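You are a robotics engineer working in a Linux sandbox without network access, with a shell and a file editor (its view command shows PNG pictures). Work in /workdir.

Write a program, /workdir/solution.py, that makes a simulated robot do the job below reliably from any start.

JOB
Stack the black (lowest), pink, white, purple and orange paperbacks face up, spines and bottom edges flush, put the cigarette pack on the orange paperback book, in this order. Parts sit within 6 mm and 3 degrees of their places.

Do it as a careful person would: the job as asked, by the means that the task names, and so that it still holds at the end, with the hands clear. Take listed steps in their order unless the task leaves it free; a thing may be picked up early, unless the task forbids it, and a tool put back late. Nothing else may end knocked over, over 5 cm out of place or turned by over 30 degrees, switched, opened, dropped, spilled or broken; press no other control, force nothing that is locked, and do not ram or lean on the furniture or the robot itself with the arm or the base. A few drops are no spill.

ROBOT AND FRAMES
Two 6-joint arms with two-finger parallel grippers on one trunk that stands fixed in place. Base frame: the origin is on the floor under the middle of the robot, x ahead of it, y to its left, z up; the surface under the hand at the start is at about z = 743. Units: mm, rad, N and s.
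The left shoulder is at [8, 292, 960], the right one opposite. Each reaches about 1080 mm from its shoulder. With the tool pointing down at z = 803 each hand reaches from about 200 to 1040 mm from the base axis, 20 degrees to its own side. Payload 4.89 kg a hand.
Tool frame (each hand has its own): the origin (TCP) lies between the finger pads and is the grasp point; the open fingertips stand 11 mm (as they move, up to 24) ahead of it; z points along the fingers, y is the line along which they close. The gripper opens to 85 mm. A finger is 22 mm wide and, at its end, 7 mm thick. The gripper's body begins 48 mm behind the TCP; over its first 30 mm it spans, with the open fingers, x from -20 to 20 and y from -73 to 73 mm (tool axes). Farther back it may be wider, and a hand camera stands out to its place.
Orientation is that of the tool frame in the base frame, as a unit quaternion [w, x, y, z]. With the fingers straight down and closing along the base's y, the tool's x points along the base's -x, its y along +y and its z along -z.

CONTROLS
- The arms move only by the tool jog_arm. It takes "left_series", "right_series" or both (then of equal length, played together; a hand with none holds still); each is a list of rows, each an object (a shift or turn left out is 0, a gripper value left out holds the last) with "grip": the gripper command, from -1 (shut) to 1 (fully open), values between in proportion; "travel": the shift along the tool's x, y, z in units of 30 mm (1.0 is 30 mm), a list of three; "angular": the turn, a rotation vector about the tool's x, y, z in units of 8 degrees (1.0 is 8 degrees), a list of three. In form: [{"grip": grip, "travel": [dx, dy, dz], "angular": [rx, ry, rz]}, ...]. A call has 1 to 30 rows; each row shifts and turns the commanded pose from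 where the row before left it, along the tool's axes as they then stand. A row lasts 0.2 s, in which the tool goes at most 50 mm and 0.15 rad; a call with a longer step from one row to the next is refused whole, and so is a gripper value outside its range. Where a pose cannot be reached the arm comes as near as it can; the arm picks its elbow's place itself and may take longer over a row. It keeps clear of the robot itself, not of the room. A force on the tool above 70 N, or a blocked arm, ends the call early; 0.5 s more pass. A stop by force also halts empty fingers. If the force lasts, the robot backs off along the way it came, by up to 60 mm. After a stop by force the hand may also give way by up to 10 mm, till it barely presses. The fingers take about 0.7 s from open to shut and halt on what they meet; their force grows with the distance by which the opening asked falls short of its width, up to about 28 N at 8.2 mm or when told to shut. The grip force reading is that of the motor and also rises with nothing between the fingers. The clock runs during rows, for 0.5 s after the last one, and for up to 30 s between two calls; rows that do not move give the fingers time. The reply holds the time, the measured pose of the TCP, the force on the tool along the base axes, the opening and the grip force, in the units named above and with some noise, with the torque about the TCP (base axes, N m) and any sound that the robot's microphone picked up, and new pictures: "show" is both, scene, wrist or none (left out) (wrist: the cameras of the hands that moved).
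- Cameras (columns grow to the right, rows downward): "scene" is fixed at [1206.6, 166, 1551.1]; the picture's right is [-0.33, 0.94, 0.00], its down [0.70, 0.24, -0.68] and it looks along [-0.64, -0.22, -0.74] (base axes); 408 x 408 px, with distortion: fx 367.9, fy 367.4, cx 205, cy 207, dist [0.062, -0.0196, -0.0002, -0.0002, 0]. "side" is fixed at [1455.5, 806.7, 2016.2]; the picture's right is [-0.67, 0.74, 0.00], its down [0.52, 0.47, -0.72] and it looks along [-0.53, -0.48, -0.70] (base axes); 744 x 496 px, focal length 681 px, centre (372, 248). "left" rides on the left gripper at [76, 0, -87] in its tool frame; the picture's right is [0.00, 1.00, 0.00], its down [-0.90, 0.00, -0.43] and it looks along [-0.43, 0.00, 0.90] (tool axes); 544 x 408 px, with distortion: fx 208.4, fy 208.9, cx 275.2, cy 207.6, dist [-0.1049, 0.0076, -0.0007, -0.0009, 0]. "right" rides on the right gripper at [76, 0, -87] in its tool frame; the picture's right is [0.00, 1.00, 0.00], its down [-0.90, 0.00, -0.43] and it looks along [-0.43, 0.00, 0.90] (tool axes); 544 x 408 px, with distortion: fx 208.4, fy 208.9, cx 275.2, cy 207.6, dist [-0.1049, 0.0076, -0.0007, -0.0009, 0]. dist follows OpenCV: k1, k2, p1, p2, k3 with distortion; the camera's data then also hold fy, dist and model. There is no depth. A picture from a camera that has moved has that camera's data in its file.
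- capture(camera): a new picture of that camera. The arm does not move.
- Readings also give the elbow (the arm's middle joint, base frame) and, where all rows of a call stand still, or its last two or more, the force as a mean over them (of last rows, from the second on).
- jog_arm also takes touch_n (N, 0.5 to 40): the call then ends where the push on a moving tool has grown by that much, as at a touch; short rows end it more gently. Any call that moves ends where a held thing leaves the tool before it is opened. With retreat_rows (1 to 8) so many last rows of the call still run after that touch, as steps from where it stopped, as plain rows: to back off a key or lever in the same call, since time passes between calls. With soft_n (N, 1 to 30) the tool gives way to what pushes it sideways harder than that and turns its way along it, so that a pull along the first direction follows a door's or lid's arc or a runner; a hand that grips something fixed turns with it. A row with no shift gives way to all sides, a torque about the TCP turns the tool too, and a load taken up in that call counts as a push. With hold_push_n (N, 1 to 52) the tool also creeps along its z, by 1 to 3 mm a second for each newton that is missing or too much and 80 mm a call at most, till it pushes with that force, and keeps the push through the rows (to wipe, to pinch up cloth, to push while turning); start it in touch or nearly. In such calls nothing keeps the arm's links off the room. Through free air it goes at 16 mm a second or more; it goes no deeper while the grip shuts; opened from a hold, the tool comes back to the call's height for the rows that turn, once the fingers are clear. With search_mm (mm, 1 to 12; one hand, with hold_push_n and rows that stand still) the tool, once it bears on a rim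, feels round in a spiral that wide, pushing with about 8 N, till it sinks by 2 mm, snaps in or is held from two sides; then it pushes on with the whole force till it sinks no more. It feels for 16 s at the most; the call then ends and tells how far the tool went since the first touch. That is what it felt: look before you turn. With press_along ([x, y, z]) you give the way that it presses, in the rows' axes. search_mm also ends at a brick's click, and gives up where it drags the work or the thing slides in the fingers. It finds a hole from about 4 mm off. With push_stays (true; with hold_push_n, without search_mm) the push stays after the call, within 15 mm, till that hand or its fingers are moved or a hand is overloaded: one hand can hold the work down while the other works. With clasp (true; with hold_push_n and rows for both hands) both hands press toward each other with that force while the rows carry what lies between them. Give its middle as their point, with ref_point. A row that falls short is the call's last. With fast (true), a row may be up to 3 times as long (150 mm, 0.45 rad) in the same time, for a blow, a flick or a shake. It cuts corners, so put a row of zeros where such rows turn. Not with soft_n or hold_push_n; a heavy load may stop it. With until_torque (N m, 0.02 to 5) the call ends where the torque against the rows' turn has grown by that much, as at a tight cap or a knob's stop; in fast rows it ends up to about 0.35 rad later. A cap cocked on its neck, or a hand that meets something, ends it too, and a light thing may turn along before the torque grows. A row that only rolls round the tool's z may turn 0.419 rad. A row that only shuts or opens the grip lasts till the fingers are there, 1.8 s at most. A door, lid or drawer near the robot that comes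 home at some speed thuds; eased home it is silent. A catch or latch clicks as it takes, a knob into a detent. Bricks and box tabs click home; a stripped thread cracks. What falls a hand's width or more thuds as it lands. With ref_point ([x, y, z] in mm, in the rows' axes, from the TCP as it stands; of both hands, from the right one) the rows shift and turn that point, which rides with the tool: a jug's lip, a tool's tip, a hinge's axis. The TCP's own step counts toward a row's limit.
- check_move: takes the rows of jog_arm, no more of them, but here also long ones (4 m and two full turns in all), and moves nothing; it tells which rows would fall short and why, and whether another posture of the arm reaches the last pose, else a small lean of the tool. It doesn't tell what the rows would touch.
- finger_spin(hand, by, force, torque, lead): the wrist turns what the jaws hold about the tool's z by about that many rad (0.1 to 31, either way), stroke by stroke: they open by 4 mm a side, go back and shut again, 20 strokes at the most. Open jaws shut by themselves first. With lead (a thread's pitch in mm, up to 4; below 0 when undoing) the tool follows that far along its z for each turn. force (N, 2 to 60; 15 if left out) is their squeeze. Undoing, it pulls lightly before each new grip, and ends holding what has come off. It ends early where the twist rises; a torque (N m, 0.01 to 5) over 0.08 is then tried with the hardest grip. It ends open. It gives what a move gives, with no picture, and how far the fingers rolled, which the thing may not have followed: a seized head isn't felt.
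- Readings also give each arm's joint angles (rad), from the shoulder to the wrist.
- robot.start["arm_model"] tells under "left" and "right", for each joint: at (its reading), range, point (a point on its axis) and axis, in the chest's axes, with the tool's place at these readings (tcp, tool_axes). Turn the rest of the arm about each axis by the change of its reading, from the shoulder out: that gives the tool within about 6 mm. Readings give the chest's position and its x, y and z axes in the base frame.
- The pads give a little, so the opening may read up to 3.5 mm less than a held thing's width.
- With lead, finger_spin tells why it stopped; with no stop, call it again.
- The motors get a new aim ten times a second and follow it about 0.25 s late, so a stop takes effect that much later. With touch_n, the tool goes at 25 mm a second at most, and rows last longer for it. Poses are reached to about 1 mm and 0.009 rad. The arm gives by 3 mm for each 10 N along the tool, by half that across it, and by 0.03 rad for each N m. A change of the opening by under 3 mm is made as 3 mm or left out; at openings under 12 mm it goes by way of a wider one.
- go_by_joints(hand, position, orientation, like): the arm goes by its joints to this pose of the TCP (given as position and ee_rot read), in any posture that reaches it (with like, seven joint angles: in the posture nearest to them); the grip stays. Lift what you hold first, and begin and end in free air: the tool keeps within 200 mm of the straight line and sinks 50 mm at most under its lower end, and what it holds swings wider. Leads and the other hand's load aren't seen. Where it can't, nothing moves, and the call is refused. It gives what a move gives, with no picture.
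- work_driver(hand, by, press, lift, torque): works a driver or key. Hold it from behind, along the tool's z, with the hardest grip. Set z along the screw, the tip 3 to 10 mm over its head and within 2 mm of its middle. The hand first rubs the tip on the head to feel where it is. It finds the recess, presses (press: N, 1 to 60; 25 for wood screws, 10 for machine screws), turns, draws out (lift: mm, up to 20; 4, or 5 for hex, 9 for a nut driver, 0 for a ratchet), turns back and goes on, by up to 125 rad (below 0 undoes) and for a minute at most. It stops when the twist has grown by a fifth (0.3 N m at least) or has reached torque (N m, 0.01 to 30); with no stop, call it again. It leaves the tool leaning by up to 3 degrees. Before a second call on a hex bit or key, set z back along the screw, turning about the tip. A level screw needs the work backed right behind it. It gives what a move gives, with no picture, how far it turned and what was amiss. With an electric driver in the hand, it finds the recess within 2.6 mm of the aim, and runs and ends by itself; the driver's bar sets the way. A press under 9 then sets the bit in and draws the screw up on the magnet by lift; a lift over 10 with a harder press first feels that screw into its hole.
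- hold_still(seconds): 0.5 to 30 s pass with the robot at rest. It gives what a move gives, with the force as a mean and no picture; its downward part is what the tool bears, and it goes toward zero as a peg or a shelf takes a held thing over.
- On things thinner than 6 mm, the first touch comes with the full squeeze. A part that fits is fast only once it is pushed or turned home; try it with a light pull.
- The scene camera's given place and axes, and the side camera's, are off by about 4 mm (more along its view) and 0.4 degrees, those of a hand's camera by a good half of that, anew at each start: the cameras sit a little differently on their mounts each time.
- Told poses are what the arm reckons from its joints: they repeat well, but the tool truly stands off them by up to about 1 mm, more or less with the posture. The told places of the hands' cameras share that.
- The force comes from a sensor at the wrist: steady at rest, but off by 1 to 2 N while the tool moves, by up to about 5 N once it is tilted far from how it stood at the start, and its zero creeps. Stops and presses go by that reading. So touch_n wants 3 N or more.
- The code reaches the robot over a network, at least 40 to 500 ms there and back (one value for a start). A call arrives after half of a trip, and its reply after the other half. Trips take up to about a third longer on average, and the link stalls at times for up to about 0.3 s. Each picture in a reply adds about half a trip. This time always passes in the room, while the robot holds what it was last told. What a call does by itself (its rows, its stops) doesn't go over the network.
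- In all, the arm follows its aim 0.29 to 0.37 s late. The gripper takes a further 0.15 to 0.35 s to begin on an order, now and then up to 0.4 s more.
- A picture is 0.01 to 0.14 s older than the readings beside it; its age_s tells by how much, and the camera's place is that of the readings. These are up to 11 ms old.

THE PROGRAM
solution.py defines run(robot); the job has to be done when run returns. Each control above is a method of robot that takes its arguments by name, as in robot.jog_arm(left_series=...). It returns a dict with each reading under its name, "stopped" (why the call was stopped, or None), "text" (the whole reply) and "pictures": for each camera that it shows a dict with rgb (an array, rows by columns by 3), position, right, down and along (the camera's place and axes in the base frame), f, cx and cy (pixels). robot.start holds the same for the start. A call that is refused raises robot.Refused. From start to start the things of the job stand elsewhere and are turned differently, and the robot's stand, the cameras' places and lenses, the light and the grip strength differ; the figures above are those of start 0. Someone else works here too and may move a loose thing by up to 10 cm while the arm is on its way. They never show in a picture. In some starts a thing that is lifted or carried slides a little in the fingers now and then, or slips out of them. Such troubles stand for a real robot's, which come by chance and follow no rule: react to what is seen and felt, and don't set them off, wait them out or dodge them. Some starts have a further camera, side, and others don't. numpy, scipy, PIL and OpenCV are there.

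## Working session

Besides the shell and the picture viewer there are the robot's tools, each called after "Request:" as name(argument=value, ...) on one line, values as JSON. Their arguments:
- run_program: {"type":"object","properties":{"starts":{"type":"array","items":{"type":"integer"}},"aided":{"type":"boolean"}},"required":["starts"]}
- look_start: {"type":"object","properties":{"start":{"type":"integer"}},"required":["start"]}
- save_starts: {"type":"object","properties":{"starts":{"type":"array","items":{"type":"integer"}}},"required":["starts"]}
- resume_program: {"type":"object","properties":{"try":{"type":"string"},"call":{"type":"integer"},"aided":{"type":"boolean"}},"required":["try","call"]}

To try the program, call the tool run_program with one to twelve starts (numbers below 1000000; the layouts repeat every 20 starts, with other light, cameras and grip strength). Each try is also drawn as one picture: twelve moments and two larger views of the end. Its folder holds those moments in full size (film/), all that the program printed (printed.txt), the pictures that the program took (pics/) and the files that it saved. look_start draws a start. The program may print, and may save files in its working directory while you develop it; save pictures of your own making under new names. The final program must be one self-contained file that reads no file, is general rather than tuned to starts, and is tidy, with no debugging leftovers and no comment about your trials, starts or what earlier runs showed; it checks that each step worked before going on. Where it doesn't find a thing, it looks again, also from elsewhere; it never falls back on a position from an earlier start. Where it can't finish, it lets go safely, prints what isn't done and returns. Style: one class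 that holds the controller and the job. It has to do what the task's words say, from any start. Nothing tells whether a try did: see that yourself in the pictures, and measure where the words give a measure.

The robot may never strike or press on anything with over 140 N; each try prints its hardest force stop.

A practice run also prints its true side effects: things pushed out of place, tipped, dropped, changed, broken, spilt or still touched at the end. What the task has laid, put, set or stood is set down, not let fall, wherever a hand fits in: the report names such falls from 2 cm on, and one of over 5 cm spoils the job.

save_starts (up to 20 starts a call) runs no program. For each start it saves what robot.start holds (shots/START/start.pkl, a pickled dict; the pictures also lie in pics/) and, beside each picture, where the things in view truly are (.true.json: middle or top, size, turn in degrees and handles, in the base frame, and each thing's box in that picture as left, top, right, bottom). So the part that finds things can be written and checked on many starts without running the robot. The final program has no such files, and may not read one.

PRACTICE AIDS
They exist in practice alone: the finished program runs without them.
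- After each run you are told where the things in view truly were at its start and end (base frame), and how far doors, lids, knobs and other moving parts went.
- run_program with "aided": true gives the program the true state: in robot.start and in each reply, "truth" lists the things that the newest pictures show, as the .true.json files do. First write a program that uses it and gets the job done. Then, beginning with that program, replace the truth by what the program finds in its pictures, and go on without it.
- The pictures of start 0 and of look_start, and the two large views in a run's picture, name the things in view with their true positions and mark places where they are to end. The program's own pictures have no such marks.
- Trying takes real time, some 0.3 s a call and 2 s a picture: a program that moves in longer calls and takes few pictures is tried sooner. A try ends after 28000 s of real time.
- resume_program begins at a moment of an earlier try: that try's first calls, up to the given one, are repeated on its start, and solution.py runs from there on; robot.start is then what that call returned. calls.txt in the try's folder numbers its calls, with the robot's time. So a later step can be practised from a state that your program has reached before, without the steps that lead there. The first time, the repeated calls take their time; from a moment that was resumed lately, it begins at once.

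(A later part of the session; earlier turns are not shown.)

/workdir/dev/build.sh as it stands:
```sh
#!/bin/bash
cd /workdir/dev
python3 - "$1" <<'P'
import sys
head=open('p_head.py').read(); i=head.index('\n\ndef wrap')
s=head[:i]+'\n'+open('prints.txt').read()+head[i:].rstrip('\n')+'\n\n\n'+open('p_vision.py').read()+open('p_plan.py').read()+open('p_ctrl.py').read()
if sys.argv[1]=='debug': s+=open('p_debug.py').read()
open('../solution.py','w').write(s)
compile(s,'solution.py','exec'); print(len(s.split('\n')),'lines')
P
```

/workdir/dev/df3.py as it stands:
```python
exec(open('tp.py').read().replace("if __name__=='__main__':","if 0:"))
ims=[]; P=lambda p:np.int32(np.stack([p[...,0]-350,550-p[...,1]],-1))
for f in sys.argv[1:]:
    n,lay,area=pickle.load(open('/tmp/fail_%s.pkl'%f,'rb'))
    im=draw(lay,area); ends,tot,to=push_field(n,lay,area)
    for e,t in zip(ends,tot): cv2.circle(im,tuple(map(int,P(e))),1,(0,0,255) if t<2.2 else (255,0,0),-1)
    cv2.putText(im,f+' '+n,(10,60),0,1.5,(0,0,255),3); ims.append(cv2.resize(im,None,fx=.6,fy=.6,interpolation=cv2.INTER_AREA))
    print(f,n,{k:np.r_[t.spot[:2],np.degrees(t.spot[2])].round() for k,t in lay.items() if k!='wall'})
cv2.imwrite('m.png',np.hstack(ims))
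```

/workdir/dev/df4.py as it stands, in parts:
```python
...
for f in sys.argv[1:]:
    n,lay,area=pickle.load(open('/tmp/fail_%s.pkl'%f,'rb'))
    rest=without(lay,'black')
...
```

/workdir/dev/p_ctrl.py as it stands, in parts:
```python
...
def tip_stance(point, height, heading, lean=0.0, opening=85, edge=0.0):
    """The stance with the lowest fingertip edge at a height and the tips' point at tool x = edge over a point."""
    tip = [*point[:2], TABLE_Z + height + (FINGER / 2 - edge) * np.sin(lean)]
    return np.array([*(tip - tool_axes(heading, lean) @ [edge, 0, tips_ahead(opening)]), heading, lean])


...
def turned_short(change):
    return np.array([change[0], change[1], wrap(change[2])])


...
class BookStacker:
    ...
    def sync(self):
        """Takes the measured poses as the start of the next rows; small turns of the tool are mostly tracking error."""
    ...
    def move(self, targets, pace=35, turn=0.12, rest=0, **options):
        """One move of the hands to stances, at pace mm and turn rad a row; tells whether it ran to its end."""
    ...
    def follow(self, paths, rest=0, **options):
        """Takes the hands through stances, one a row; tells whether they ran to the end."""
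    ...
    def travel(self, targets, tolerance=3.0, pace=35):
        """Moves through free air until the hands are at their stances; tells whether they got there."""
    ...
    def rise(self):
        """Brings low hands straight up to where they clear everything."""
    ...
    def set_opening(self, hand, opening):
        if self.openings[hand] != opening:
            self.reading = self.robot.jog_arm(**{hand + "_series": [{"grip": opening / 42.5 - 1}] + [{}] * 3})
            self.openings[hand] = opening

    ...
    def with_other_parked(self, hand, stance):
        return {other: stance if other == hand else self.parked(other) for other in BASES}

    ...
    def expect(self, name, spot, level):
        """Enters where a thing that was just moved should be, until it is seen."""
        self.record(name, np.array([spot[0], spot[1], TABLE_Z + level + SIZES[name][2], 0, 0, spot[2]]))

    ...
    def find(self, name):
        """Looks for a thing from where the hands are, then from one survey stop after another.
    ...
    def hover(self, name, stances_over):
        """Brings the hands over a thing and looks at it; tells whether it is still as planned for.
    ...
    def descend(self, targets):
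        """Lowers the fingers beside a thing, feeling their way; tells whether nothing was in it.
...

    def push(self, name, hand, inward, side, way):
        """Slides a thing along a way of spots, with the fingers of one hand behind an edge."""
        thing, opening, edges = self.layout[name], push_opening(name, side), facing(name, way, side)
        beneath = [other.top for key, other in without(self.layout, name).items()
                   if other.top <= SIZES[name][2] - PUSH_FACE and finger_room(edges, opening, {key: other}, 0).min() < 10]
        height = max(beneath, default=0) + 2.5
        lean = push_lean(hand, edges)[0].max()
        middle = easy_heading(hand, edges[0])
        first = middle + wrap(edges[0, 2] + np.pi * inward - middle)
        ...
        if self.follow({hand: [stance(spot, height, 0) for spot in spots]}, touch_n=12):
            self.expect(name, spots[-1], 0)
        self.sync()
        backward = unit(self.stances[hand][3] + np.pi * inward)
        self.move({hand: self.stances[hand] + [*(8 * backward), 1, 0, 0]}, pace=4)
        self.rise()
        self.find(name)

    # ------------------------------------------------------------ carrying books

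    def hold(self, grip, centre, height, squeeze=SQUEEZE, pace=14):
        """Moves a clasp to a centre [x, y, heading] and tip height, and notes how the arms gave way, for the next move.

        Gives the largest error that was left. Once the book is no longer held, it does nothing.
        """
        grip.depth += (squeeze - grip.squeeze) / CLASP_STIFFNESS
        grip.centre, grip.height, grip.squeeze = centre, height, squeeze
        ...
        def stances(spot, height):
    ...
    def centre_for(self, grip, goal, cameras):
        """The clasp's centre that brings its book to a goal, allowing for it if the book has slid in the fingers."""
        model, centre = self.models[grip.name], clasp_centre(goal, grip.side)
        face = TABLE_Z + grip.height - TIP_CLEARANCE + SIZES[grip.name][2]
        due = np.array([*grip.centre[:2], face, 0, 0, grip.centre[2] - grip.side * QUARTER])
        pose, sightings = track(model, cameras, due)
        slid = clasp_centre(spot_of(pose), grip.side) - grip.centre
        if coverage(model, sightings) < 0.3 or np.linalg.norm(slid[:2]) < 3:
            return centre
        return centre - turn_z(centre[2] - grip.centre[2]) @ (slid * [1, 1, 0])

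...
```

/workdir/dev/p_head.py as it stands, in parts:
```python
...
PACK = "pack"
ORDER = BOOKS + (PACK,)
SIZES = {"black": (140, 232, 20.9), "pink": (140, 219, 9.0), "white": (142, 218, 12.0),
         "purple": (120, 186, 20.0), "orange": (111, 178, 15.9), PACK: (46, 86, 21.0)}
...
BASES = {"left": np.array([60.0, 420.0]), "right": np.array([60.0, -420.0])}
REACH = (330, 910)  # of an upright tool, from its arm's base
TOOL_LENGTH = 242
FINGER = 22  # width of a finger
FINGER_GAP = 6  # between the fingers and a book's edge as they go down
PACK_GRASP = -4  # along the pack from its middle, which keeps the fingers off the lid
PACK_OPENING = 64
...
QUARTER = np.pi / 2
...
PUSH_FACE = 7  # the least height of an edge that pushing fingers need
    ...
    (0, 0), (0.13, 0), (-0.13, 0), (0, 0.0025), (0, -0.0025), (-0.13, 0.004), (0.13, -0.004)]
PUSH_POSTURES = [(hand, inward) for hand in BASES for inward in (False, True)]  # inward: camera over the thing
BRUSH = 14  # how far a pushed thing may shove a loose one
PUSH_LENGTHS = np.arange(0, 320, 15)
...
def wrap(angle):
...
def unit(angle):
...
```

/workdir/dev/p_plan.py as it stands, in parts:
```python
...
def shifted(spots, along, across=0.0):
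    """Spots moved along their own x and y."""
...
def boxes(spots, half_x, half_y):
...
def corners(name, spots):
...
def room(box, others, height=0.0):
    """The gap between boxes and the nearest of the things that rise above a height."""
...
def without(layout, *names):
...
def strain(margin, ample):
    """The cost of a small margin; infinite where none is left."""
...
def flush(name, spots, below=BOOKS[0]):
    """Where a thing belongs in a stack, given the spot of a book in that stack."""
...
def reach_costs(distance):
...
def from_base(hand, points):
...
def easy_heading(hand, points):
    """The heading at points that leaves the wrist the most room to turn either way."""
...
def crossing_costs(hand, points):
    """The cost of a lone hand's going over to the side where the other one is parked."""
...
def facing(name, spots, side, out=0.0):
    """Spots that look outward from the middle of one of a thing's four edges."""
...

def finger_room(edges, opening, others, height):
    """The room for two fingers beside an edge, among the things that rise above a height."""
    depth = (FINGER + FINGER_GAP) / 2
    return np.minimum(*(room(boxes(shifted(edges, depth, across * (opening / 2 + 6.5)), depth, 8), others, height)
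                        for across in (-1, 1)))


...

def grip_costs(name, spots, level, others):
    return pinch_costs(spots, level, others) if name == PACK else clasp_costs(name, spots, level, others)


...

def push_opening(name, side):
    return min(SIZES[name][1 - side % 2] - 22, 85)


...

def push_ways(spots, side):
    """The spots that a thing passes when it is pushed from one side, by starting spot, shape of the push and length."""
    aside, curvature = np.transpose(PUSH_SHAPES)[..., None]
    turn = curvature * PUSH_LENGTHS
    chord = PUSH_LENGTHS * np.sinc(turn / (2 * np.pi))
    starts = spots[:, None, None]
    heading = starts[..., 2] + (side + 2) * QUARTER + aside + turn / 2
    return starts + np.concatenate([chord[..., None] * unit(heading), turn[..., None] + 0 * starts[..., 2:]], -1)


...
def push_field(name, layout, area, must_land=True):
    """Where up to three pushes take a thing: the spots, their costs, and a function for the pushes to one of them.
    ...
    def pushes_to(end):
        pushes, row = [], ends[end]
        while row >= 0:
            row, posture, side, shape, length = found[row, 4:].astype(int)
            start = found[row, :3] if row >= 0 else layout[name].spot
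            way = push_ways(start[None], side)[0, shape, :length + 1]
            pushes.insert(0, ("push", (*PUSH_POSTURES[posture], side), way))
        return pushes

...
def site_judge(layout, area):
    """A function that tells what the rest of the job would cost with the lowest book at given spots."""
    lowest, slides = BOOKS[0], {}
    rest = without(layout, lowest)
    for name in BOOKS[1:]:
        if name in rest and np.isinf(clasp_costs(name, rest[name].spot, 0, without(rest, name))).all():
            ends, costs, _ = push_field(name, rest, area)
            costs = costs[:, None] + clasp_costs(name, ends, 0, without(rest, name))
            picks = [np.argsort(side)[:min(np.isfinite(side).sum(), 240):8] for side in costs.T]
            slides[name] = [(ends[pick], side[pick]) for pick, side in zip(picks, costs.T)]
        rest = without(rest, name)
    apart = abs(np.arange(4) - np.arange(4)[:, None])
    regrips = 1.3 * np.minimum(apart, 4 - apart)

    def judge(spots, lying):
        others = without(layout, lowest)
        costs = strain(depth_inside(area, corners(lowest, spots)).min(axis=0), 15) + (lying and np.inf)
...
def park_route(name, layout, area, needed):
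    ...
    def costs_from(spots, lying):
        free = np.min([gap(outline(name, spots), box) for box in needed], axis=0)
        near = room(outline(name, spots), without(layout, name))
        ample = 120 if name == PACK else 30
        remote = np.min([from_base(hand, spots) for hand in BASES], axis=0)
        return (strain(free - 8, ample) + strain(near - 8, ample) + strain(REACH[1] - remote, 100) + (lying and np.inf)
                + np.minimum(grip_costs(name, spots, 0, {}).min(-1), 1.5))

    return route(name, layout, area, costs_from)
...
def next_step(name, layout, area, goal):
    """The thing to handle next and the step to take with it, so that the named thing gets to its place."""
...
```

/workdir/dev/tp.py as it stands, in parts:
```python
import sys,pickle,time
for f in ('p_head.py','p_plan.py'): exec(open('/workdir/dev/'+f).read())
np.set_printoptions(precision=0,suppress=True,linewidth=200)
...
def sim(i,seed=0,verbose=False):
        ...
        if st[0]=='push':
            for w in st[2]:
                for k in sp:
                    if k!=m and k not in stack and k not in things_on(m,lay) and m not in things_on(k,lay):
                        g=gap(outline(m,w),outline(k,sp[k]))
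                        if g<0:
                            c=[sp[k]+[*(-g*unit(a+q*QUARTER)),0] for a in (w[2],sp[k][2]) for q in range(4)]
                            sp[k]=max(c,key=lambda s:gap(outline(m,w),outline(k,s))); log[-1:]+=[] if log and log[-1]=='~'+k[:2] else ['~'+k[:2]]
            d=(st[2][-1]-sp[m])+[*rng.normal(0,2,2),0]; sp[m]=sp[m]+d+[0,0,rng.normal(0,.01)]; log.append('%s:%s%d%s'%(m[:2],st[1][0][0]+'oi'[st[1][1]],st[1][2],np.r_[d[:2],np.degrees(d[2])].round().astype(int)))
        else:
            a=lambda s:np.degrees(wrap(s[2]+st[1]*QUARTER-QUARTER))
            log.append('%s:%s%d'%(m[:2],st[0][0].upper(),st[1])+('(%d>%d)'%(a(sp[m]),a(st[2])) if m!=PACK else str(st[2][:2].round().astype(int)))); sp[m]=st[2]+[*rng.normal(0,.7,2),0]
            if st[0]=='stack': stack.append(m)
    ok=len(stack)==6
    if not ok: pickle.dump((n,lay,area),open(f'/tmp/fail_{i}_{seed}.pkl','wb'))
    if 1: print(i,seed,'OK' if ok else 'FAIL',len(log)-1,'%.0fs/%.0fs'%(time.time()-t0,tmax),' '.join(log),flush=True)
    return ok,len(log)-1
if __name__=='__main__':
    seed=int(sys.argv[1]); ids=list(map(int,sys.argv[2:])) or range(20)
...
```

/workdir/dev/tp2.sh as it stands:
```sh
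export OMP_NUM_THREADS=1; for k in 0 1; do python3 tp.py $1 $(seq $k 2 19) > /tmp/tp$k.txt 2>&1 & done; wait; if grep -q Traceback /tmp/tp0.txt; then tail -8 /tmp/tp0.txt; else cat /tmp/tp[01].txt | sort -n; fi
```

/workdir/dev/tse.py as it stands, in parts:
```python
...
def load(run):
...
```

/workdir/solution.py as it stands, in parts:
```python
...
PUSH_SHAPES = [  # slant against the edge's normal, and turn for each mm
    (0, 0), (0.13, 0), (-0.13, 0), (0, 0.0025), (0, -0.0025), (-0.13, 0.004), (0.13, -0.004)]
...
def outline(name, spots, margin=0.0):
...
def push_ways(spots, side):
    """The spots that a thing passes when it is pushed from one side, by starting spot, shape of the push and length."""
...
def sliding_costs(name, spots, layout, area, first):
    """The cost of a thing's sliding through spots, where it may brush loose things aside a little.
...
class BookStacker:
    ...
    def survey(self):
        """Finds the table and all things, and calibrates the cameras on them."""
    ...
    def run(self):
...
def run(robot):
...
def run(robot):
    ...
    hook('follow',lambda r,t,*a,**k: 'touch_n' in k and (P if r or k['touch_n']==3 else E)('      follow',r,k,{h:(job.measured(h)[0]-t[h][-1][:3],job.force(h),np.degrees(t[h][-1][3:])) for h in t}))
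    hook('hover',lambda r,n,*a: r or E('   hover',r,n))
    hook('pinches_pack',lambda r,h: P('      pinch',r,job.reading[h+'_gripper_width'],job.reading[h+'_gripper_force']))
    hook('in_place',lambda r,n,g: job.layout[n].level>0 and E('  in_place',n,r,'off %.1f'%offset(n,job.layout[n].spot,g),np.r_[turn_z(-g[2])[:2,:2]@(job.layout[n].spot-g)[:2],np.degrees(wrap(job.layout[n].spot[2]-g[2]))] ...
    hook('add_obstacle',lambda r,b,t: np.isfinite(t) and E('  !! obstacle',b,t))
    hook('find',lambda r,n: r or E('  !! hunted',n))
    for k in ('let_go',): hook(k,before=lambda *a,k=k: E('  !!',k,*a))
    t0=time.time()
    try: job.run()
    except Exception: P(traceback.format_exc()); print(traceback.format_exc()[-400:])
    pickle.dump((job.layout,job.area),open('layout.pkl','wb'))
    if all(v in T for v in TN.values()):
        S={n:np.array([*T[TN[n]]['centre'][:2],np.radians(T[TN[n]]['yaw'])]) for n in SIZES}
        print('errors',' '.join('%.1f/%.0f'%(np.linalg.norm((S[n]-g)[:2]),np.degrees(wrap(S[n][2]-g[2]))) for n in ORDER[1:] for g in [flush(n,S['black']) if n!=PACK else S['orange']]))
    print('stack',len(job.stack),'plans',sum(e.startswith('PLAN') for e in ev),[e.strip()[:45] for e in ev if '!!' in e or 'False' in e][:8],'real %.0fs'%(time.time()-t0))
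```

```bash
cd /workdir && grep -n -A32 "PLAN purple -> purple ('stack'" runs/017_start232/log.txt | head -34 | cut -c1-200; grep -n -A28 "PLAN white -> white ('stack'" runs/017_start238/log.txt | cut -c1-200
```

```text
82: 146   363 PLAN purple -> purple ('stack', '0', '(780.7 -48.4 144.2)') 0.7s
83- 150   372      see True purple (581.1 74.7 78.3) lv0.0 true (580 75 78) z748 tilt 0 cov 1.00 [65, 66, 65] d[ 0.4  0.1  0.6 -0. ] z20.6 tilt 0.4 moved 0.5
84- 153   377    close_in True purple cov 0.97 [51, 53] d[-0.1  0.2  0.4  0. ] z21.0 tilt 0.3
85- 154   382       follow True {'touch_n': 5} {'left': (array([-0. ,  0.1,  0.4]), array([ 0. , -0.6, -0.5]), array([78.3,  2.5])), 'right': (array([ 0.5,  0.1, -0.5]), array([-0.1, -0.5,  0.9]), arr
86- 156   386       hold (581.1 74.7 78.3) h1.2 err 0.5 F [15.3  0.9  2.5] [-12.6   1.2   3.9] depth 4.2 trim [0.1 0.2 0.1] [ 0.1  0.2 -0.4] turn 0.03 span 22.8
87- 157   388       hold (581.1 74.7 78.3) h1.2 err 0.4 F [27. -0.  0.] [-28.4   1.9   6.6] depth 8.6 trim [0.3 0.4 0.2] [ 0.3  0.4 -0.7] turn 0.03 span 22.5
88- 158   390       hold (581.1 74.7 78.3) h32.0 err 3.9 F [26.6  0.2 -2.1] [-25.9   0.   -2.2] depth 8.9 trim [0.5 0.2 1.6] [0.5 0.4 2.4] turn 0.03 span 22.9
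89- 162   395       hold (581.1 74.7 78.3) h52.9 err 0.7 F [26.3  0.6 -1.5] [-27.5   0.4  -2.9] depth 9.2 trim [ 0.2 -0.4  1.4] [0.2 0.1 2.9] turn 0.01 span 22.4
90- 163   398       hold (606.6 61.5 94.8) h52.9 err 1.4 F [27.2 -0.2 -1.8] [-26.8   1.1  -2.1] depth 9.4 trim [ 0.4 -0.4  2.5] [0.4 0.1 2. ] turn -0.01 span 22.4
91- 164   400       hold (632.2 48.3 111.2) h52.9 err 2.0 F [26.7 -0.2 -1.6] [-25.8   0.5  -2.1] depth 9.8 trim [ 0.8 -0.4  3. ] [0.8 0.3 0.3] turn -0.04 span 22.3
92- 165   403       hold (657.8 35.0 127.7) h52.9 err 1.8 F [26.7  1.1 -1.2] [-26.4   0.4  -1.5] depth 10.1 trim [ 1.1 -0.7  4.5] [ 1.1 -0.1  0.1] turn 0.08 span 22.1
93- 166   406       hold (683.4 21.8 144.2) h52.9 err 1.3 F [27.8  0.8 -2.1] [-26.2  -0.6  -1.8] depth 10.3 trim [ 0.9 -1.7  5. ] [ 0.9 -1.2 -0.9] turn 0.25 span 21.7
94- 169   406    stack_unmoved True cov 0.95 [31, 37] d[-0.3 -0.6 -0.3  0.2] z42.3 tilt 0.3
95- 169   406    centre_for [2.4 1.9 0. ] cov 0.30 [19, 5] d[-2.4 -1.9  1.  -0.4] z72.7 tilt 0.6
96- 170   412       hold (783.1 -46.6 144.2) h52.9 err 1.8 F [28.4  3.2 -1.7] [-27.5  -3.1  -1.7] depth 10.3 trim [ 1.2 -1.9  5.2] [ 1.2 -1.9 -2.4] turn 0.56 span 21.7
97- 171   414       hold (783.1 -46.6 144.2) h46.1 err 0.5 F [29.3  2.6 -2.1] [-28.6  -2.3  -1.3] depth 10.1 trim [ 1.4 -2.4  5.3] [ 1.4 -1.9 -2.7] turn 0.62 span 22.0
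98- 172   416       hold (783.1 -46.6 144.2) h42.8 err 0.9 F [29.7  3.9 -1.2] [-28.4  -3.6  -0.6] depth 9.9 trim [ 1.4 -2.3  5. ] [ 1.4 -2.  -3.4] turn 0.68 span 21.5
99- 173   417       hold (783.1 -46.6 144.2) h42.8 err 0.7 F [28.2  1.7 -1.2] [-26.4  -2.2   0.9] depth 10.0 trim [ 1.4 -2.3  4.7] [ 1.4 -1.8 -4. ] turn 0.59 span 21.6
100- 174   419       hold (783.1 -46.6 144.2) h42.8 err 0.7 F [27.9  2.1 -1. ] [-26.7  -2.    1. ] depth 10.2 trim [ 1.4 -2.4  4.3] [ 1.4 -1.8 -4.6] turn 0.51 span 21.5
101- 175   421       hold (783.1 -46.6 144.2) h42.8 err 0.5 F [27.3  3.  -1. ] [-26.1  -2.3   2.3] depth 10.4 trim [ 1.5 -2.3  4. ] [ 1.5 -1.6 -5. ] turn 0.48 span 21.5
102- 176   423       hold (783.1 -46.6 144.2) h43.1 err 0.8 F [18.8  2.8  0.6] [-17.9  -1.8   0.9] depth 5.3 trim [ 1.  -1.8  1.8] [ 1.  -1.2 -3. ] turn 0.39 span 22.2
103- 177   425       hold (783.1 -46.6 144.2) h43.1 err 1.4 F [4.2 0.7 1.3] [-2.5  0.  -0.2] depth 0.3 trim [ 0.6 -1.  -0.4] [ 0.6 -0.4 -1. ] turn 0.23 span 22.5
104- 182   429      see True purple (782.5 -45.9 144.5) lv41.9 true (782 -46 144) z790 tilt 0 cov 1.00 [59, 48, 45] d[1.7 2.5 0.4 0.3] z62.3 tilt 0.4 moved 3.4
105- 182   429      searched ['pack 0']
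106- 182   429   in_place purple False off 3.4 [ 0.  -3.1  0.3]
107: 182   429 PLAN purple -> purple ('stack', '3', '(780.7 -48.4 144.2)') 0.4s
108- 186   438      see True purple (782.6 -46.0 144.5) lv41.9 true (782 -46 144) z790 tilt 0 cov 1.00 [66, 66, 66] d[ 0.1 -0.1  0.4 -0. ] z62.7 tilt 0.2 moved 0.2
109- 186   438      searched ['orange 0']
110- 189   445    close_in True purple cov 1.00 [39, 43] d[ 0.1  0.2  0.3 -0.1] z62.9 tilt 0.2
111- 190   450       follow True {'touch_n': 5} {'left': (array([ 0.6, -0.3, -0.2]), array([-0.1, -0.8, -0.6]), array([54.5,  2.5])), 'right': (array([-0.4, -0.4,  0. ]), array([-0.3, -0.4,  0.5]), ar
112- 192   454       hold (782.6 -46.0 54.5) h43.1 err 0.6 F [13.  -0.  -1.3] [-12.7   0.4   2.6] depth 4.5 trim [-0.3 -0.2 -0.4] [-0.3  0.4  0.5] turn 0.04 span 23.0
113- 193   456       hold (782.6 -46.0 54.5) h43.1 err 1.3 F [25.  -0.3 -0.3] [-25.1   0.2   2.9] depth 9.4 trim [-1.2 -1.2 -0.7] [-1.2  0.6  0.9] turn -0.09 span 23.0
114- 194   458       hold (782.6 -46.0 54.5) h52.9 err 3.0 F [26.2  1.6 -1.8] [-25.5  -0.9  -2.6] depth 9.8 trim [-1.6 -1.3 -0.2] [-1.6  0.8  3.3] turn 0.00 span 22.9
115- 197   458      see False orange (527.5 314.7 -18.9) lv0.0 true (529 315 -17) z747 tilt 0 cov 0.78 [7, 17] d[-1.   0.7  1.1 -0.6] z16.8 tilt 1.4 moved 4.4
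69: 122   259 PLAN white -> white ('stack', '0', '(786.9 -24.2 59.7)') 1.6s
70- 126   268      see True white (410.8 -58.1 156.4) lv0.0 true (410 -59 157) z746 tilt 0 cov 0.97 [2, 36, 36] d[-0.6 -0.9 -0.2 -0. ] z11.8 tilt 0.2 moved 0.9
71- 129   273    close_in True white cov 0.64 [23, 4] d[-0.6 -1.8 -0.3  0.2] z11.6 tilt 0.3
72- 130   277       follow True {'touch_n': 5} {'left': (array([ 0.1, -0.6,  0.1]), array([-0.4,  0.1,  0.4]), array([156.4,   2.5])), 'right': (array([0.1, 0.2, 0.4]), array([-0.5, -0.1,  1.1]), arra
73- 132   281       hold (410.8 -58.1 156.4) h1.2 err 0.5 F [11.1 -0.   2.3] [-10.9   0.   -0.7] depth 4.9 trim [-0.1 -0.2  0.4] [-0.1 -0.1  0. ] turn -0.02 span 21.9
74- 133   283       hold (410.8 -58.1 156.4) h1.2 err 0.8 F [25.4 -0.2  3.4] [-24.    1.3  -1.6] depth 9.8 trim [ 0.1 -0.3  0.9] [ 0.1 -0.  -0.6] turn 0.04 span 21.8
75- 134   285       hold (410.8 -58.1 156.4) h32.0 err 3.4 F [26.3 -0.6 -3.1] [-27.2   0.5  -1.8] depth 10.1 trim [-0.1  0.1  3.6] [-0.1  0.3 -0.8] turn 0.14 span 21.7
76- 138   290       hold (473.9 -72.0 137.1) h40.9 err 0.8 F [28.7  0.2 -2.3] [-28.2   0.2  -0.9] depth 10.0 trim [-0.2 -0.5  4.2] [-0.2 -0.1 -0.3] turn 0.11 span 21.3
77- 139   293       hold (537.0 -86.0 117.7) h40.9 err 1.1 F [29.8  0.7 -2.5] [-29.6  -0.2  -1.5] depth 9.6 trim [-0.2 -0.3  4.3] [-0.2  0.5  0.5] turn -0.07 span 21.5
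78- 140   296       hold (600.1 -99.9 98.4) h40.9 err 1.6 F [27.8  1.7 -2.2] [-27.6  -2.   -1.7] depth 9.7 trim [-0.2  0.5  3. ] [-0.2  0.1  1.5] turn 0.12 span 21.7
79- 141   299       hold (663.2 -113.8 79.0) h40.9 err 1.1 F [26.7  0.5 -2.2] [-27.   -0.4  -2.2] depth 9.9 trim [-0.5  1.   2. ] [-0.5  0.4  2.4] turn 0.07 span 22.2
80- 142   302       hold (726.3 -127.8 59.7) h40.9 err 1.5 F [25.3 -0.4 -2.6] [-25.5   0.6  -1.7] depth 10.5 trim [-1.7  0.3  1.4] [-1.7 -0.2  2.9] turn -0.14 span 22.4
81- 145   302    stack_unmoved True cov 0.56 [15, 32] d[ 1.9 -2.4 -1.5  0.3] z28.8 tilt 0.8
82- 145   302    centre_for [ 2.1 -3.3  0. ] cov 0.51 [10, 18] d[-2.1  3.3 -0.3 -0.2] z51.4 tilt 0.6
83- 146   307       hold (789.0 -27.5 59.7) h40.9 err 1.1 F [27.2 -1.5 -2.5] [-28.7   0.4  -1.5] depth 10.5 trim [-1.9  0.3  0.5] [-1.9 -0.1  3.1] turn -0.28 span 22.2
84- 147   309       hold (789.0 -27.5 59.7) h34.1 err 0.8 F [27.1 -2.2 -2.1] [-27.5   0.7  -1.4] depth 10.6 trim [-2.1  0.3 -0.2] [-2.1 -0.3  3.6] turn -0.31 span 22.7
85- 148   310       hold (789.0 -27.5 59.7) h34.1 err 0.4 F [27.9 -2.2 -2.4] [-29.1   1.   -1.5] depth 10.5 trim [-2.1 -0.1 -0. ] [-2.1 -0.6  3.6] turn -0.34 span 22.4
86- 149   312       hold (789.0 -27.5 59.7) h30.8 err 0.6 F [27.7 -1.6 -1.3] [-28.2   1.    0.3] depth 10.5 trim [-2.1  0.3 -0.3] [-2.1 -0.7  3.1] turn -0.37 span 22.2
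87- 150   314       hold (789.0 -27.5 59.7) h31.1 err 0.7 F [17.8 -0.9 -1.8] [-17.9   0.1   0.3] depth 5.5 trim [-1.6  0.3  0.6] [-1.6 -0.7  2.1] turn -0.29 span 22.7
88- 151   317       hold (789.0 -27.5 59.7) h31.1 err 1.2 F [ 5.7 -0.1 -1.9] [-5.7 -0.7  0.3] depth 0.0 trim [-0.8 -0.1  0.8] [-0.8 -1.2  1.2] turn -0.14 span 22.8
89- 156   321      see True white (786.1 -26.2 59.1) lv29.9 true (787 -27 59) z776 tilt 0 cov 0.85 [29, 24] d[-0.5 -2.  -0.2 -0.6] z41.7 tilt 0.2 moved 3.6
90- 156   321   in_place white True off 3.6 [-2.2 -0.4 -0.6]
91- 156   321 PLAN purple -> purple ('stack', '0', '(795.1 -41.7 59.7)') 1.7s
92- 160   327      see True purple (588.5 161.0 81.1) lv0.0 true (588 160 81) z748 tilt 0 cov 1.00 [37, 39, 58] d[-0.5  0.7  0.2  0.1] z20.2 tilt 0.3 moved 1.1
93- 160   327      searched ['white 0']
94- 163   339    close_in True purple cov 0.80 [26, 27] d[-0.1  0.3 -0.9  0.1] z19.3 tilt 0.3
95- 164   343       follow True {'touch_n': 5} {'left': (array([ 0.1, -0.5,  0.2]), array([ 0. , -0.3, -0.1]), array([81.1,  2.5])), 'right': (array([ 0.1, -0.4,  0.1]), array([-0.3,  0. ,  0.4]), arr
96- 166   347       hold (588.5 161.0 81.1) h1.2 err 0.4 F [14.   1.  -0.7] [-13.7   1.4   2.8] depth 4.3 trim [-0.   0.3  0. ] [-0.   0.2  0.1] turn 0.04 span 22.5
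97- 167   349       hold (588.5 161.0 81.1) h1.2 err 0.4 F [24.3 -0.2  1.4] [-26.7  -0.    4.3] depth 9.0 trim [-0.1  0.7  0.1] [-0.1  0.5  0.2] turn 0.08 span 22.2
```

```bash
cd /workdir/dev && grep -h FAIL /tmp/s[0123].txt | cut -c1-12 | tr '\n' ' '; grep -h "^6 0" /tmp/s0.txt; python3 df3.py 6_0 0_1 6_1 15_1 && cp m.png m1.png && python3 df3.py 6_2 13_2 15_2 15_2 && python3 -c "
import cv2,numpy as np; cv2.imwrite('m.png',np.vstack([cv2.imread('m1.png'),cv2.imread('m.png')]))"
```

```text
6 0 FAIL 19  0 1 FAIL 11  6 1 FAIL 13  15 1 FAIL 11 6 2 FAIL 14  13 2 FAIL 15 15 2 FAIL 9  6 0 FAIL 19 441s/82s pa:li0[-49 -28   0] pa:li3[-53 157 -24] bl:ro1[161 -24 -38] pi:ro1[108 106   0] pi:ro1[ 62 101  28] bl:ri3[-205   67   52] site[ 709 -183  107] wh:li2[-51  34  -9] pa:C0[640 -60] pi:li3[ -3 -18  -2] pu:C0(0>-30) pi:C3(-14>-45) pi:S0(45>16) wh:li3[-14 -26  -7] wh:S0(47>16) pu:S0(-30>16) or:li1[   1 -121   28] or:li0[-135  -91   38] or:S0(-29>16) FAIL pack
6_0 pack {'black': array([ 709., -183.,  107.]), 'pink': array([ 715., -181.,  107.]), 'white': array([ 715., -180.,  107.]), 'purple': array([ 733., -186.,  107.]), 'orange': array([ 740., -189.,  107.]), 'pack': array([639., -60., 105.])}
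0_1 pack {'black': array([ 768., -217.,  209.]), 'pink': array([ 765., -211.,  209.]), 'white': array([ 764., -212.,  209.]), 'purple': array([ 766., -191.,  209.]), 'orange': array([ 767., -185.,  209.]), 'pack': array([ 865., -147., -114.])}
6_1 pack {'black': array([ 740., -240.,  240.]), 'pink': array([ 733., -237.,  240.]), 'white': array([ 733., -237.,  240.]), 'purple': array([ 725., -219.,  240.]), 'orange': array([ 724., -215.,  240.]), 'pack': array([978.,  76.,  81.])}
15_1 purple {'black': array([ 795., -118.,  177.]), 'pink': array([ 795., -111.,  177.]), 'white': array([ 796., -110.,  177.]), 'purple': array([ 953.,  204., -271.]), 'orange': array([729., 127., 192.]), 'pack': array([ 608.,  133., -131.])}
6_2 pack {'black': array([ 741., -181.,  240.]), 'pink': array([ 735., -178.,  240.]), 'white': array([ 734., -179.,  240.]), 'purple': array([ 725., -160.,  240.]), 'orange': array([ 725., -154.,  240.]), 'pack': array([991., 122., -88.])}
13_2 pack {'black': array([ 780., -115.,   76.]), 'pink': array([ 788., -117.,   76.]), 'white': array([ 788., -117.,   76.]), 'purple': array([ 800., -129.,   76.]), 'orange': array([ 803., -137.,   76.]), 'pack': array([982.,  54.,  71.])}
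15_2 purple {'black': array([743., 126., 127.]), 'pink': array([749., 130., 127.]), 'white': array([748., 131., 127.]), 'purple': array([ 934.,  238., -144.]), 'orange': array([662., 339., 201.]), 'pack': array([964.,   1., -24.])}
15_2 purple {'black': array([743., 126., 127.]), 'pink': array([749., 130., 127.]), 'white': array([748., 131., 127.]), 'purple': array([ 934.,  238., -144.]), 'orange': array([662., 339., 201.]), 'pack': array([964.,   1., -24.])}
```

View /workdir/dev/m.png

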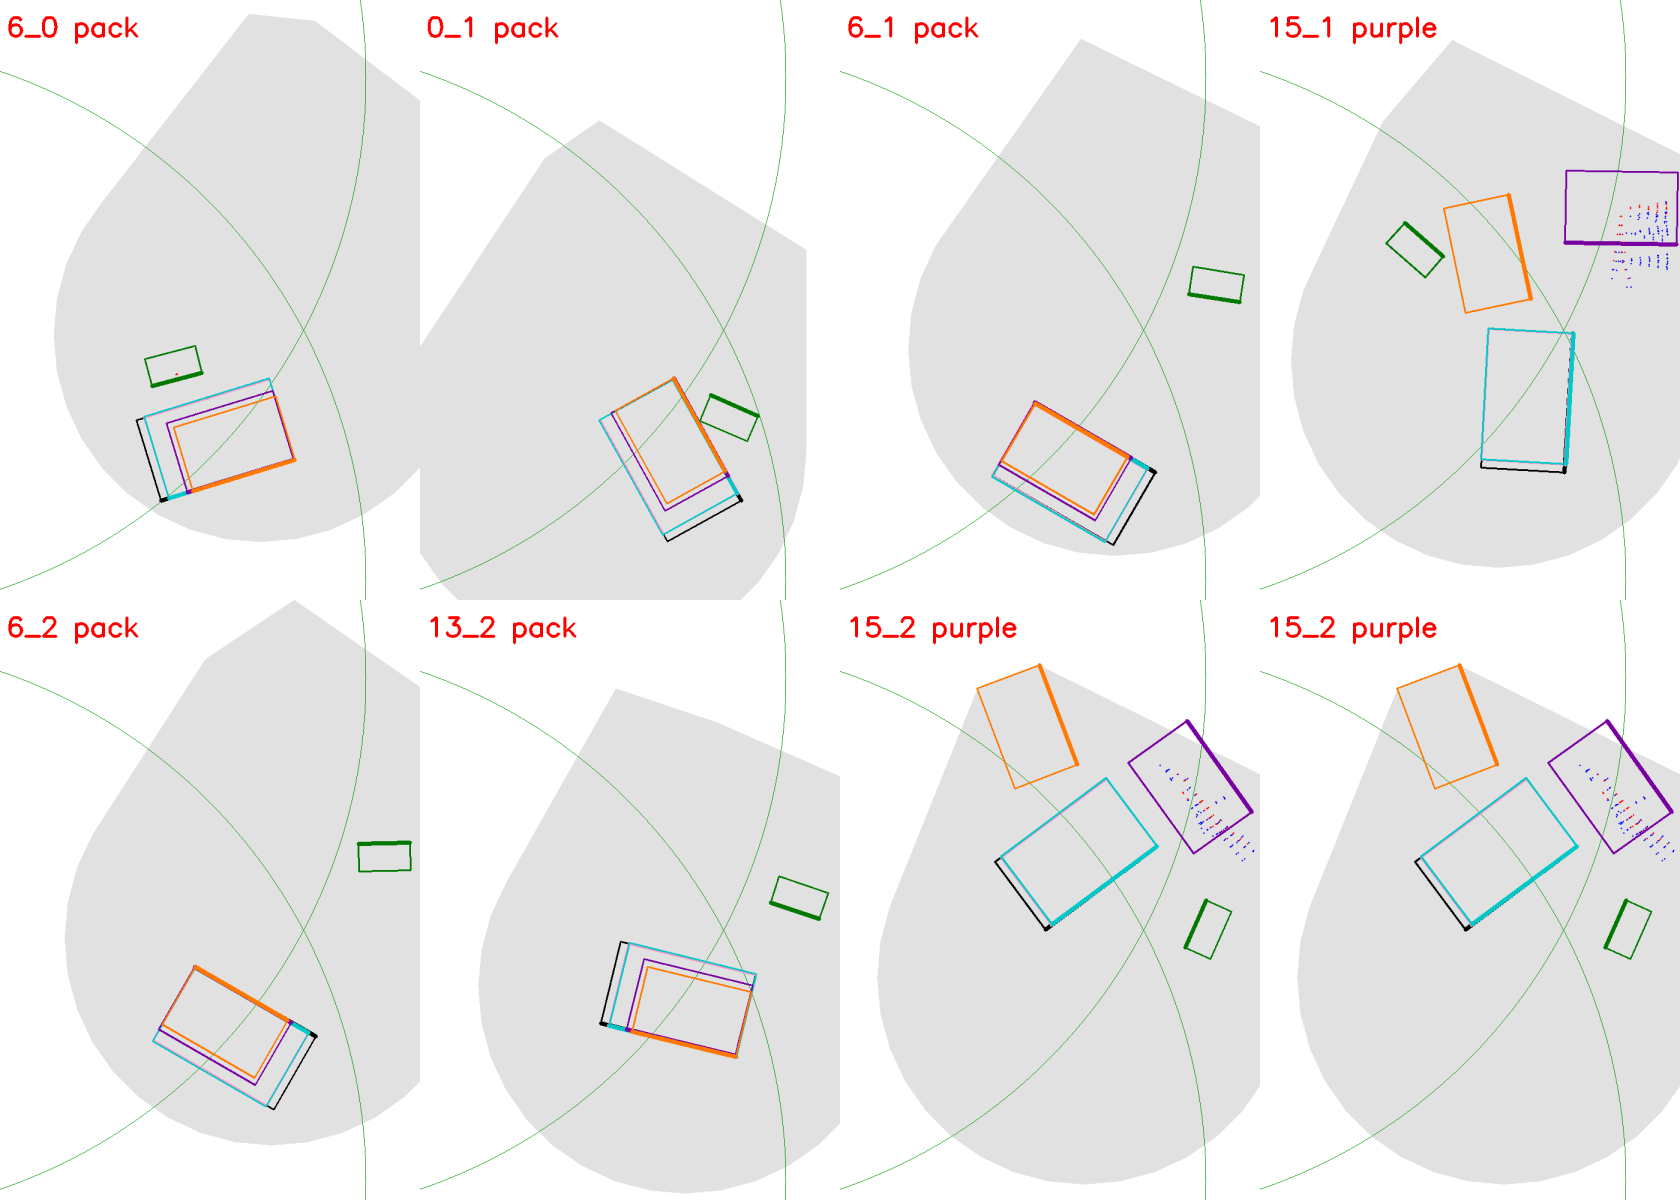

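```bash
cd /workdir/dev && pkill -f tp2.sh; pkill -f tp.py; sleep 1; pkill -f tp2.sh; pkill -f tp.py; python3 - <<'P'
s=open('p_plan.py').read()
a=s.index('def finger_room'); b=s.index('def grip_costs')
s=s[:a]+'''def finger_room(places, opening, others, height):
    """The room for the fingers of a hand at places, among the things that rise above a height."""
    fingers = [shifted(places, 0, across * (opening / 2 + 6.5)) for across in (-1, 1)]
    return np.minimum(*(room(boxes(finger, (FINGER + FINGER_GAP) / 2, 8), others, height) for finger in fingers))


def body_room(places, opening, others, level):
    """The room for a gripper's body and linkage, with its fingertips at a level."""
    return room(boxes(places, 26, 51 + 0.29 * opening), others, level + 30)


def camera_room(places, others, height):
    return room(boxes(shifted(places, 80), 35, 30), others, height)


def clasp_costs(name, spots, level, others):
    """The cost of clasping a book at spots, for each of the four sides that the left hand may take."""
    costs = []
    for side in range(4):
        limit = 80 if side % 2 else 74 - 0.09 * abs(spots[..., 1])  # degrees askew at which the arms near each other
        cost = strain(limit - np.degrees(abs(wrap(spots[..., 2] + (side - 1) * QUARTER))), 50)
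        for hand, edge in zip(BASES, (side, side + 2)):
            places = facing(name, spots, edge, (FINGER + FINGER_GAP) / 2)
            free = np.minimum(body_room(places, 85, others, level), camera_room(places, others, level + 75))
            free = np.minimum(free, finger_room(places, 85, others, level + 0.2))
            cost = cost + reach_costs(from_base(hand, shifted(places, 10))) + strain(free - 4, 15)
        costs.append(cost)
    return np.stack(costs, -1)


def pinch_costs(spots, level, others):
    """The cost of pinching the pack at spots, for each hand."""
    places = shifted(spots, 0, PACK_GRASP) + [0, 0, QUARTER]
    free = np.minimum(finger_room(places, PACK_OPENING, others, level + 0.2),
                      body_room(places, PACK_OPENING, others, level))
    return np.stack([reach_costs(from_base(hand, places)) + crossing_costs(hand, places) + strain(free - 4, 15)
                     for hand in BASES], -1)


'''+s[b:]
a=s.index('def push_opening'); b=s.index('def push_ways')
s=s[:a]+'''def push_opening(name):
    return 24 if name == PACK else 85


def push_postures(name):
    """The hands, and the quarter turns of their tool from looking away from a pushed edge.

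    The back of a single finger will do for the pack, which lets the gripper turn its thin side to the stack.
    """
    return [(hand, quarter) for quarter in range(0, 4, 1 if name == PACK else 2) for hand in BASES]


def push_places(name, spots, side, quarter):
    """The spots of a hand behind an edge."""
    depth = push_opening(name) / 2 + 7 if quarter % 2 else FINGER / 2
    return facing(name, spots, side, depth + FINGER_GAP / 2) + [0, 0, quarter * QUARTER]


def push_lean(hand, places):
    """How far a hand has to lean toward its heading to reach places, and the reach that it still needs then."""
    toward = BASES[hand] - places[..., :2]
    ahead, aside = np.moveaxis(shifted(places * [0, 0, -1], toward[..., 0], toward[..., 1]), -1, 0)[:2]
    short = ahead - np.sqrt(np.maximum((REACH[1] - 40) ** 2 - aside ** 2, 0))
    lean = np.arcsin(np.clip(short / LEAN_GAIN, 0, 0.5)) * (ahead > 400)
    return lean, np.hypot(aside, ahead - LEAN_GAIN * np.sin(lean))


def push_costs(name, spots, side, others):
    """The cost of pushing a thing at spots from a side, for each posture; the fingers may stand over thinner things."""
    costs, opening = [], push_opening(name)
    for quarter in sorted({quarter for _, quarter in push_postures(name)}):
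        places = push_places(name, spots, side, quarter)
        free = np.minimum(finger_room(places, opening, others, SIZES[name][2] - PUSH_FACE),
                          body_room(places, opening, others, 0))
        upright, leaning = (strain(np.minimum(free, camera_room(places, others, top)) - 4, 15) for top in (75, 24))
        for hand in BASES:
            lean, distance = push_lean(hand, places)
            twist = np.degrees(abs(wrap(places[..., 2] - easy_heading(hand, places))))
            costs.append(reach_costs(distance) + crossing_costs(hand, places) + strain(150 - twist, 80)
                         + 0.5 * (quarter % 2) + np.where(lean > 0.1, leaning if quarter else np.inf, upright))
    return np.stack(costs, -1)


'''+s[b:]
s=s.replace("(*PUSH_POSTURES[posture], side)","(*push_postures(name)[posture], side)")
s=s.replace('''            ends, costs, _ = push_field(name, rest, area)
            costs = costs[:, None] + clasp_costs(name, ends, 0, without(rest, name))
''','''            for crowd, clearing in ((rest, 0), (without(rest, *(set(ORDER) - {name})), 2.5)):
                ends, costs, _ = push_field(name, crowd, area)
                costs = costs[:, None] + clasp_costs(name, ends, 0, without(crowd, name)) + clearing
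                if np.isfinite(costs).any():
                    break
''')
s=s.replace('''        remote = np.min([from_base(hand, spots) for hand in BASES], axis=0)
        return (strain(free - 8, ample) + strain(near - 8, ample) + strain(REACH[1] - remote, 100) + (lying and np.inf)
                + np.minimum(grip_costs(name, spots, 0, {}).min(-1), 1.5))
''','''        remote = np.min([from_base(hand, corners(name, spots)).max(axis=0) for hand in BASES], axis=0)
        return (strain(free - 8, ample) + strain(near - 8, ample) + 2 * strain(REACH[1] + 90 - remote, 160)
                + np.minimum(grip_costs(name, spots, 0, {}).min(-1), 1.5) + (lying and np.inf))
''')
open('p_plan.py','w').write(s)
h=open('p_head.py').read()
h=h.replace("TOOL_LENGTH = 242\n","LEAN_GAIN = 220  # reach that a leaning tool gains, times the sine of its lean\n")
h=h.replace("PUSH_POSTURES = [(hand, inward) for hand in BASES for inward in (False, True)]  # inward: camera over the thing\n","")
open('p_head.py','w').write(h)
c=open('p_ctrl.py').read()
a=c.index('    def push(self'); b=c.index('    # ------------------------------------------------------------ carrying books')
c=c[:a]+'''    def push(self, name, hand, quarter, side, way):
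        """Slides a thing along a way of spots, with the fingers of one hand behind an edge."""
        thing, opening, places = self.layout[name], push_opening(name), push_places(name, way, side, quarter)
        beneath = [other.top for key, other in without(self.layout, name).items()
                   if other.top <= SIZES[name][2] - PUSH_FACE and finger_room(places, opening, {key: other}, 0).min() < 10]
        height = max(beneath, default=0) + 2.5
        lean, middle = push_lean(hand, places)[0].max(), easy_heading(hand, places[0])
        first = middle + wrap(places[0, 2] - middle)
        depth, edge = {0: (0, -FINGER / 2), 2: ((thing.top - height) * np.tan(lean), FINGER / 2)}.get(
            quarter, (opening / 2 + 7, 0))

        def stance(spot, tips, back=FINGER_GAP):
            point = facing(name, spot, side, depth + back)
            return tip_stance(point, tips, first + wrap(spot[2] - way[0, 2]), lean, opening, edge)

        def lookout(spot, tips):
            return self.with_other_parked(hand, stance(spot, tips, -60 if quarter == 2 else 0))

        self.set_opening(hand, opening)
        if not self.hover(name, lookout):
            return
        spots = way + np.outer(np.linspace(1, 0, len(way)), turned_short(self.layout[name].spot - way[0]))
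        self.travel({hand: stance(spots[0], max(thing.top, 21) + 24)}, tolerance=1.5, pace=25)
        if not self.descend({hand: stance(spots[0], height)}):
            return
        self.sync()
        if self.follow({hand: [stance(spot, height, 0) for spot in spots]}, touch_n=12):
            self.expect(name, spots[-1], 0)
        self.sync()
        backward = unit(self.stances[hand][3] - quarter * QUARTER)
        self.move({hand: self.stances[hand] + [*(8 * backward), 1, 0, 0]}, pace=4)
        self.rise()
        self.find(name)

'''+c[b:]
c=c.replace("np.linalg.norm(slid[:2]) < 3:","np.linalg.norm(slid[:2]) < 6:")
open('p_ctrl.py','w').write(c)
t=open('tp.py').read()
t=t.replace("'oi'[st[1][1]]","'oSiS'[st[1][1]]")
open('tp.py','w').write(t)
P
cat > df5.py <<'P'
exec(open('tp.py').read().replace("if __name__=='__main__':","if 0:"))
for f in sys.argv[1:]:
    n,lay,area=pickle.load(open('/tmp/fail_%s.pkl'%f,'rb')); t0=time.time()
    r=next_step(n,lay,area,flush(n,lay['black'].spot)); print(f,n,r and (r[0],r[1] and (r[1][:2],r[1][2][-1]-lay[r[0]].spot)),'%.1fs'%(time.time()-t0))
P
python3 df5.py 6_0 0_1 6_1 15_1 6_2 13_2 15_2 14_1 18_1
```

```text
6_0 pack ('pack', (('push', ('right', 0, np.int64(1))), array([152.,  63.,   0.]))) 1.3s
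0_1 pack None 1.5s
6_1 pack ('pack', (('push', ('left', 1, np.int64(0))), array([ -85., -189.,   -1.]))) 1.5s
15_1 purple None 6.1s
6_2 pack ('pack', (('push', ('left', 3, np.int64(0))), array([-67., 212.,   1.]))) 1.1s
13_2 pack ('pack', (('push', ('left', 3, np.int64(2))), array([ 29., 147.,   0.]))) 1.0s
15_2 purple ('pack', (('push', ('left', 1, np.int64(1))), array([ -73., -164.,    0.]))) 6.7s
14_1 pack None 2.3s
18_1 pack None 2.0s
```

```bash
cd /workdir/dev && bash build.sh debug && python3 - <<'P'
s=open('../solution.py').read()
s=s.replace("    try: job.run()\n",'''    def experiment():
        job.survey(); rng=np.random.default_rng(1)
        for k in range(5):
            t=job.layout[PACK]; others=without(job.layout,PACK); opts=[]
            for side in range(4):
                ways=push_ways(t.spot[None],side)[0]
                c=np.maximum.accumulate(push_costs(PACK,ways,side,others)+sliding_costs(PACK,ways,job.layout,job.area,True)[...,None],axis=1)
                for shape,length,po in zip(*np.nonzero(c<1.6)):
                    h,q=push_postures(PACK)[po]
                    if q%2==(k!=3) and length>=6 and room(outline(PACK,ways[shape,length]),others)>30: opts.append((h,q,side,ways[shape,:length+1],shape,length))
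            if not opts: print('none'); continue
            o=max([opts[i] for i in rng.integers(len(opts),size=4)],key=lambda o:o[5]+3*(o[4]>2))
            lean=push_lean(o[0],push_places(PACK,o[3],o[2],o[1]))[0].max(); state['mover']=PACK
            job.push(PACK,*o[:4]); e=turned_short(job.layout[PACK].spot-o[3][-1])
            print(o[:3],PUSH_SHAPES[o[4]],'len',15*o[5],'lean %.0f'%np.degrees(lean),'err',e[:2],'%.1f'%np.degrees(e[2]))
    try: experiment()
''')
open('../solution.py','w').write(s)
P
(for s in 0 1 2 3 4; do bash tp2.sh $s > /tmp/s$s.txt; done) > /dev/null 2>&1 &
echo ok
```

```text
1525 lines
ok
```

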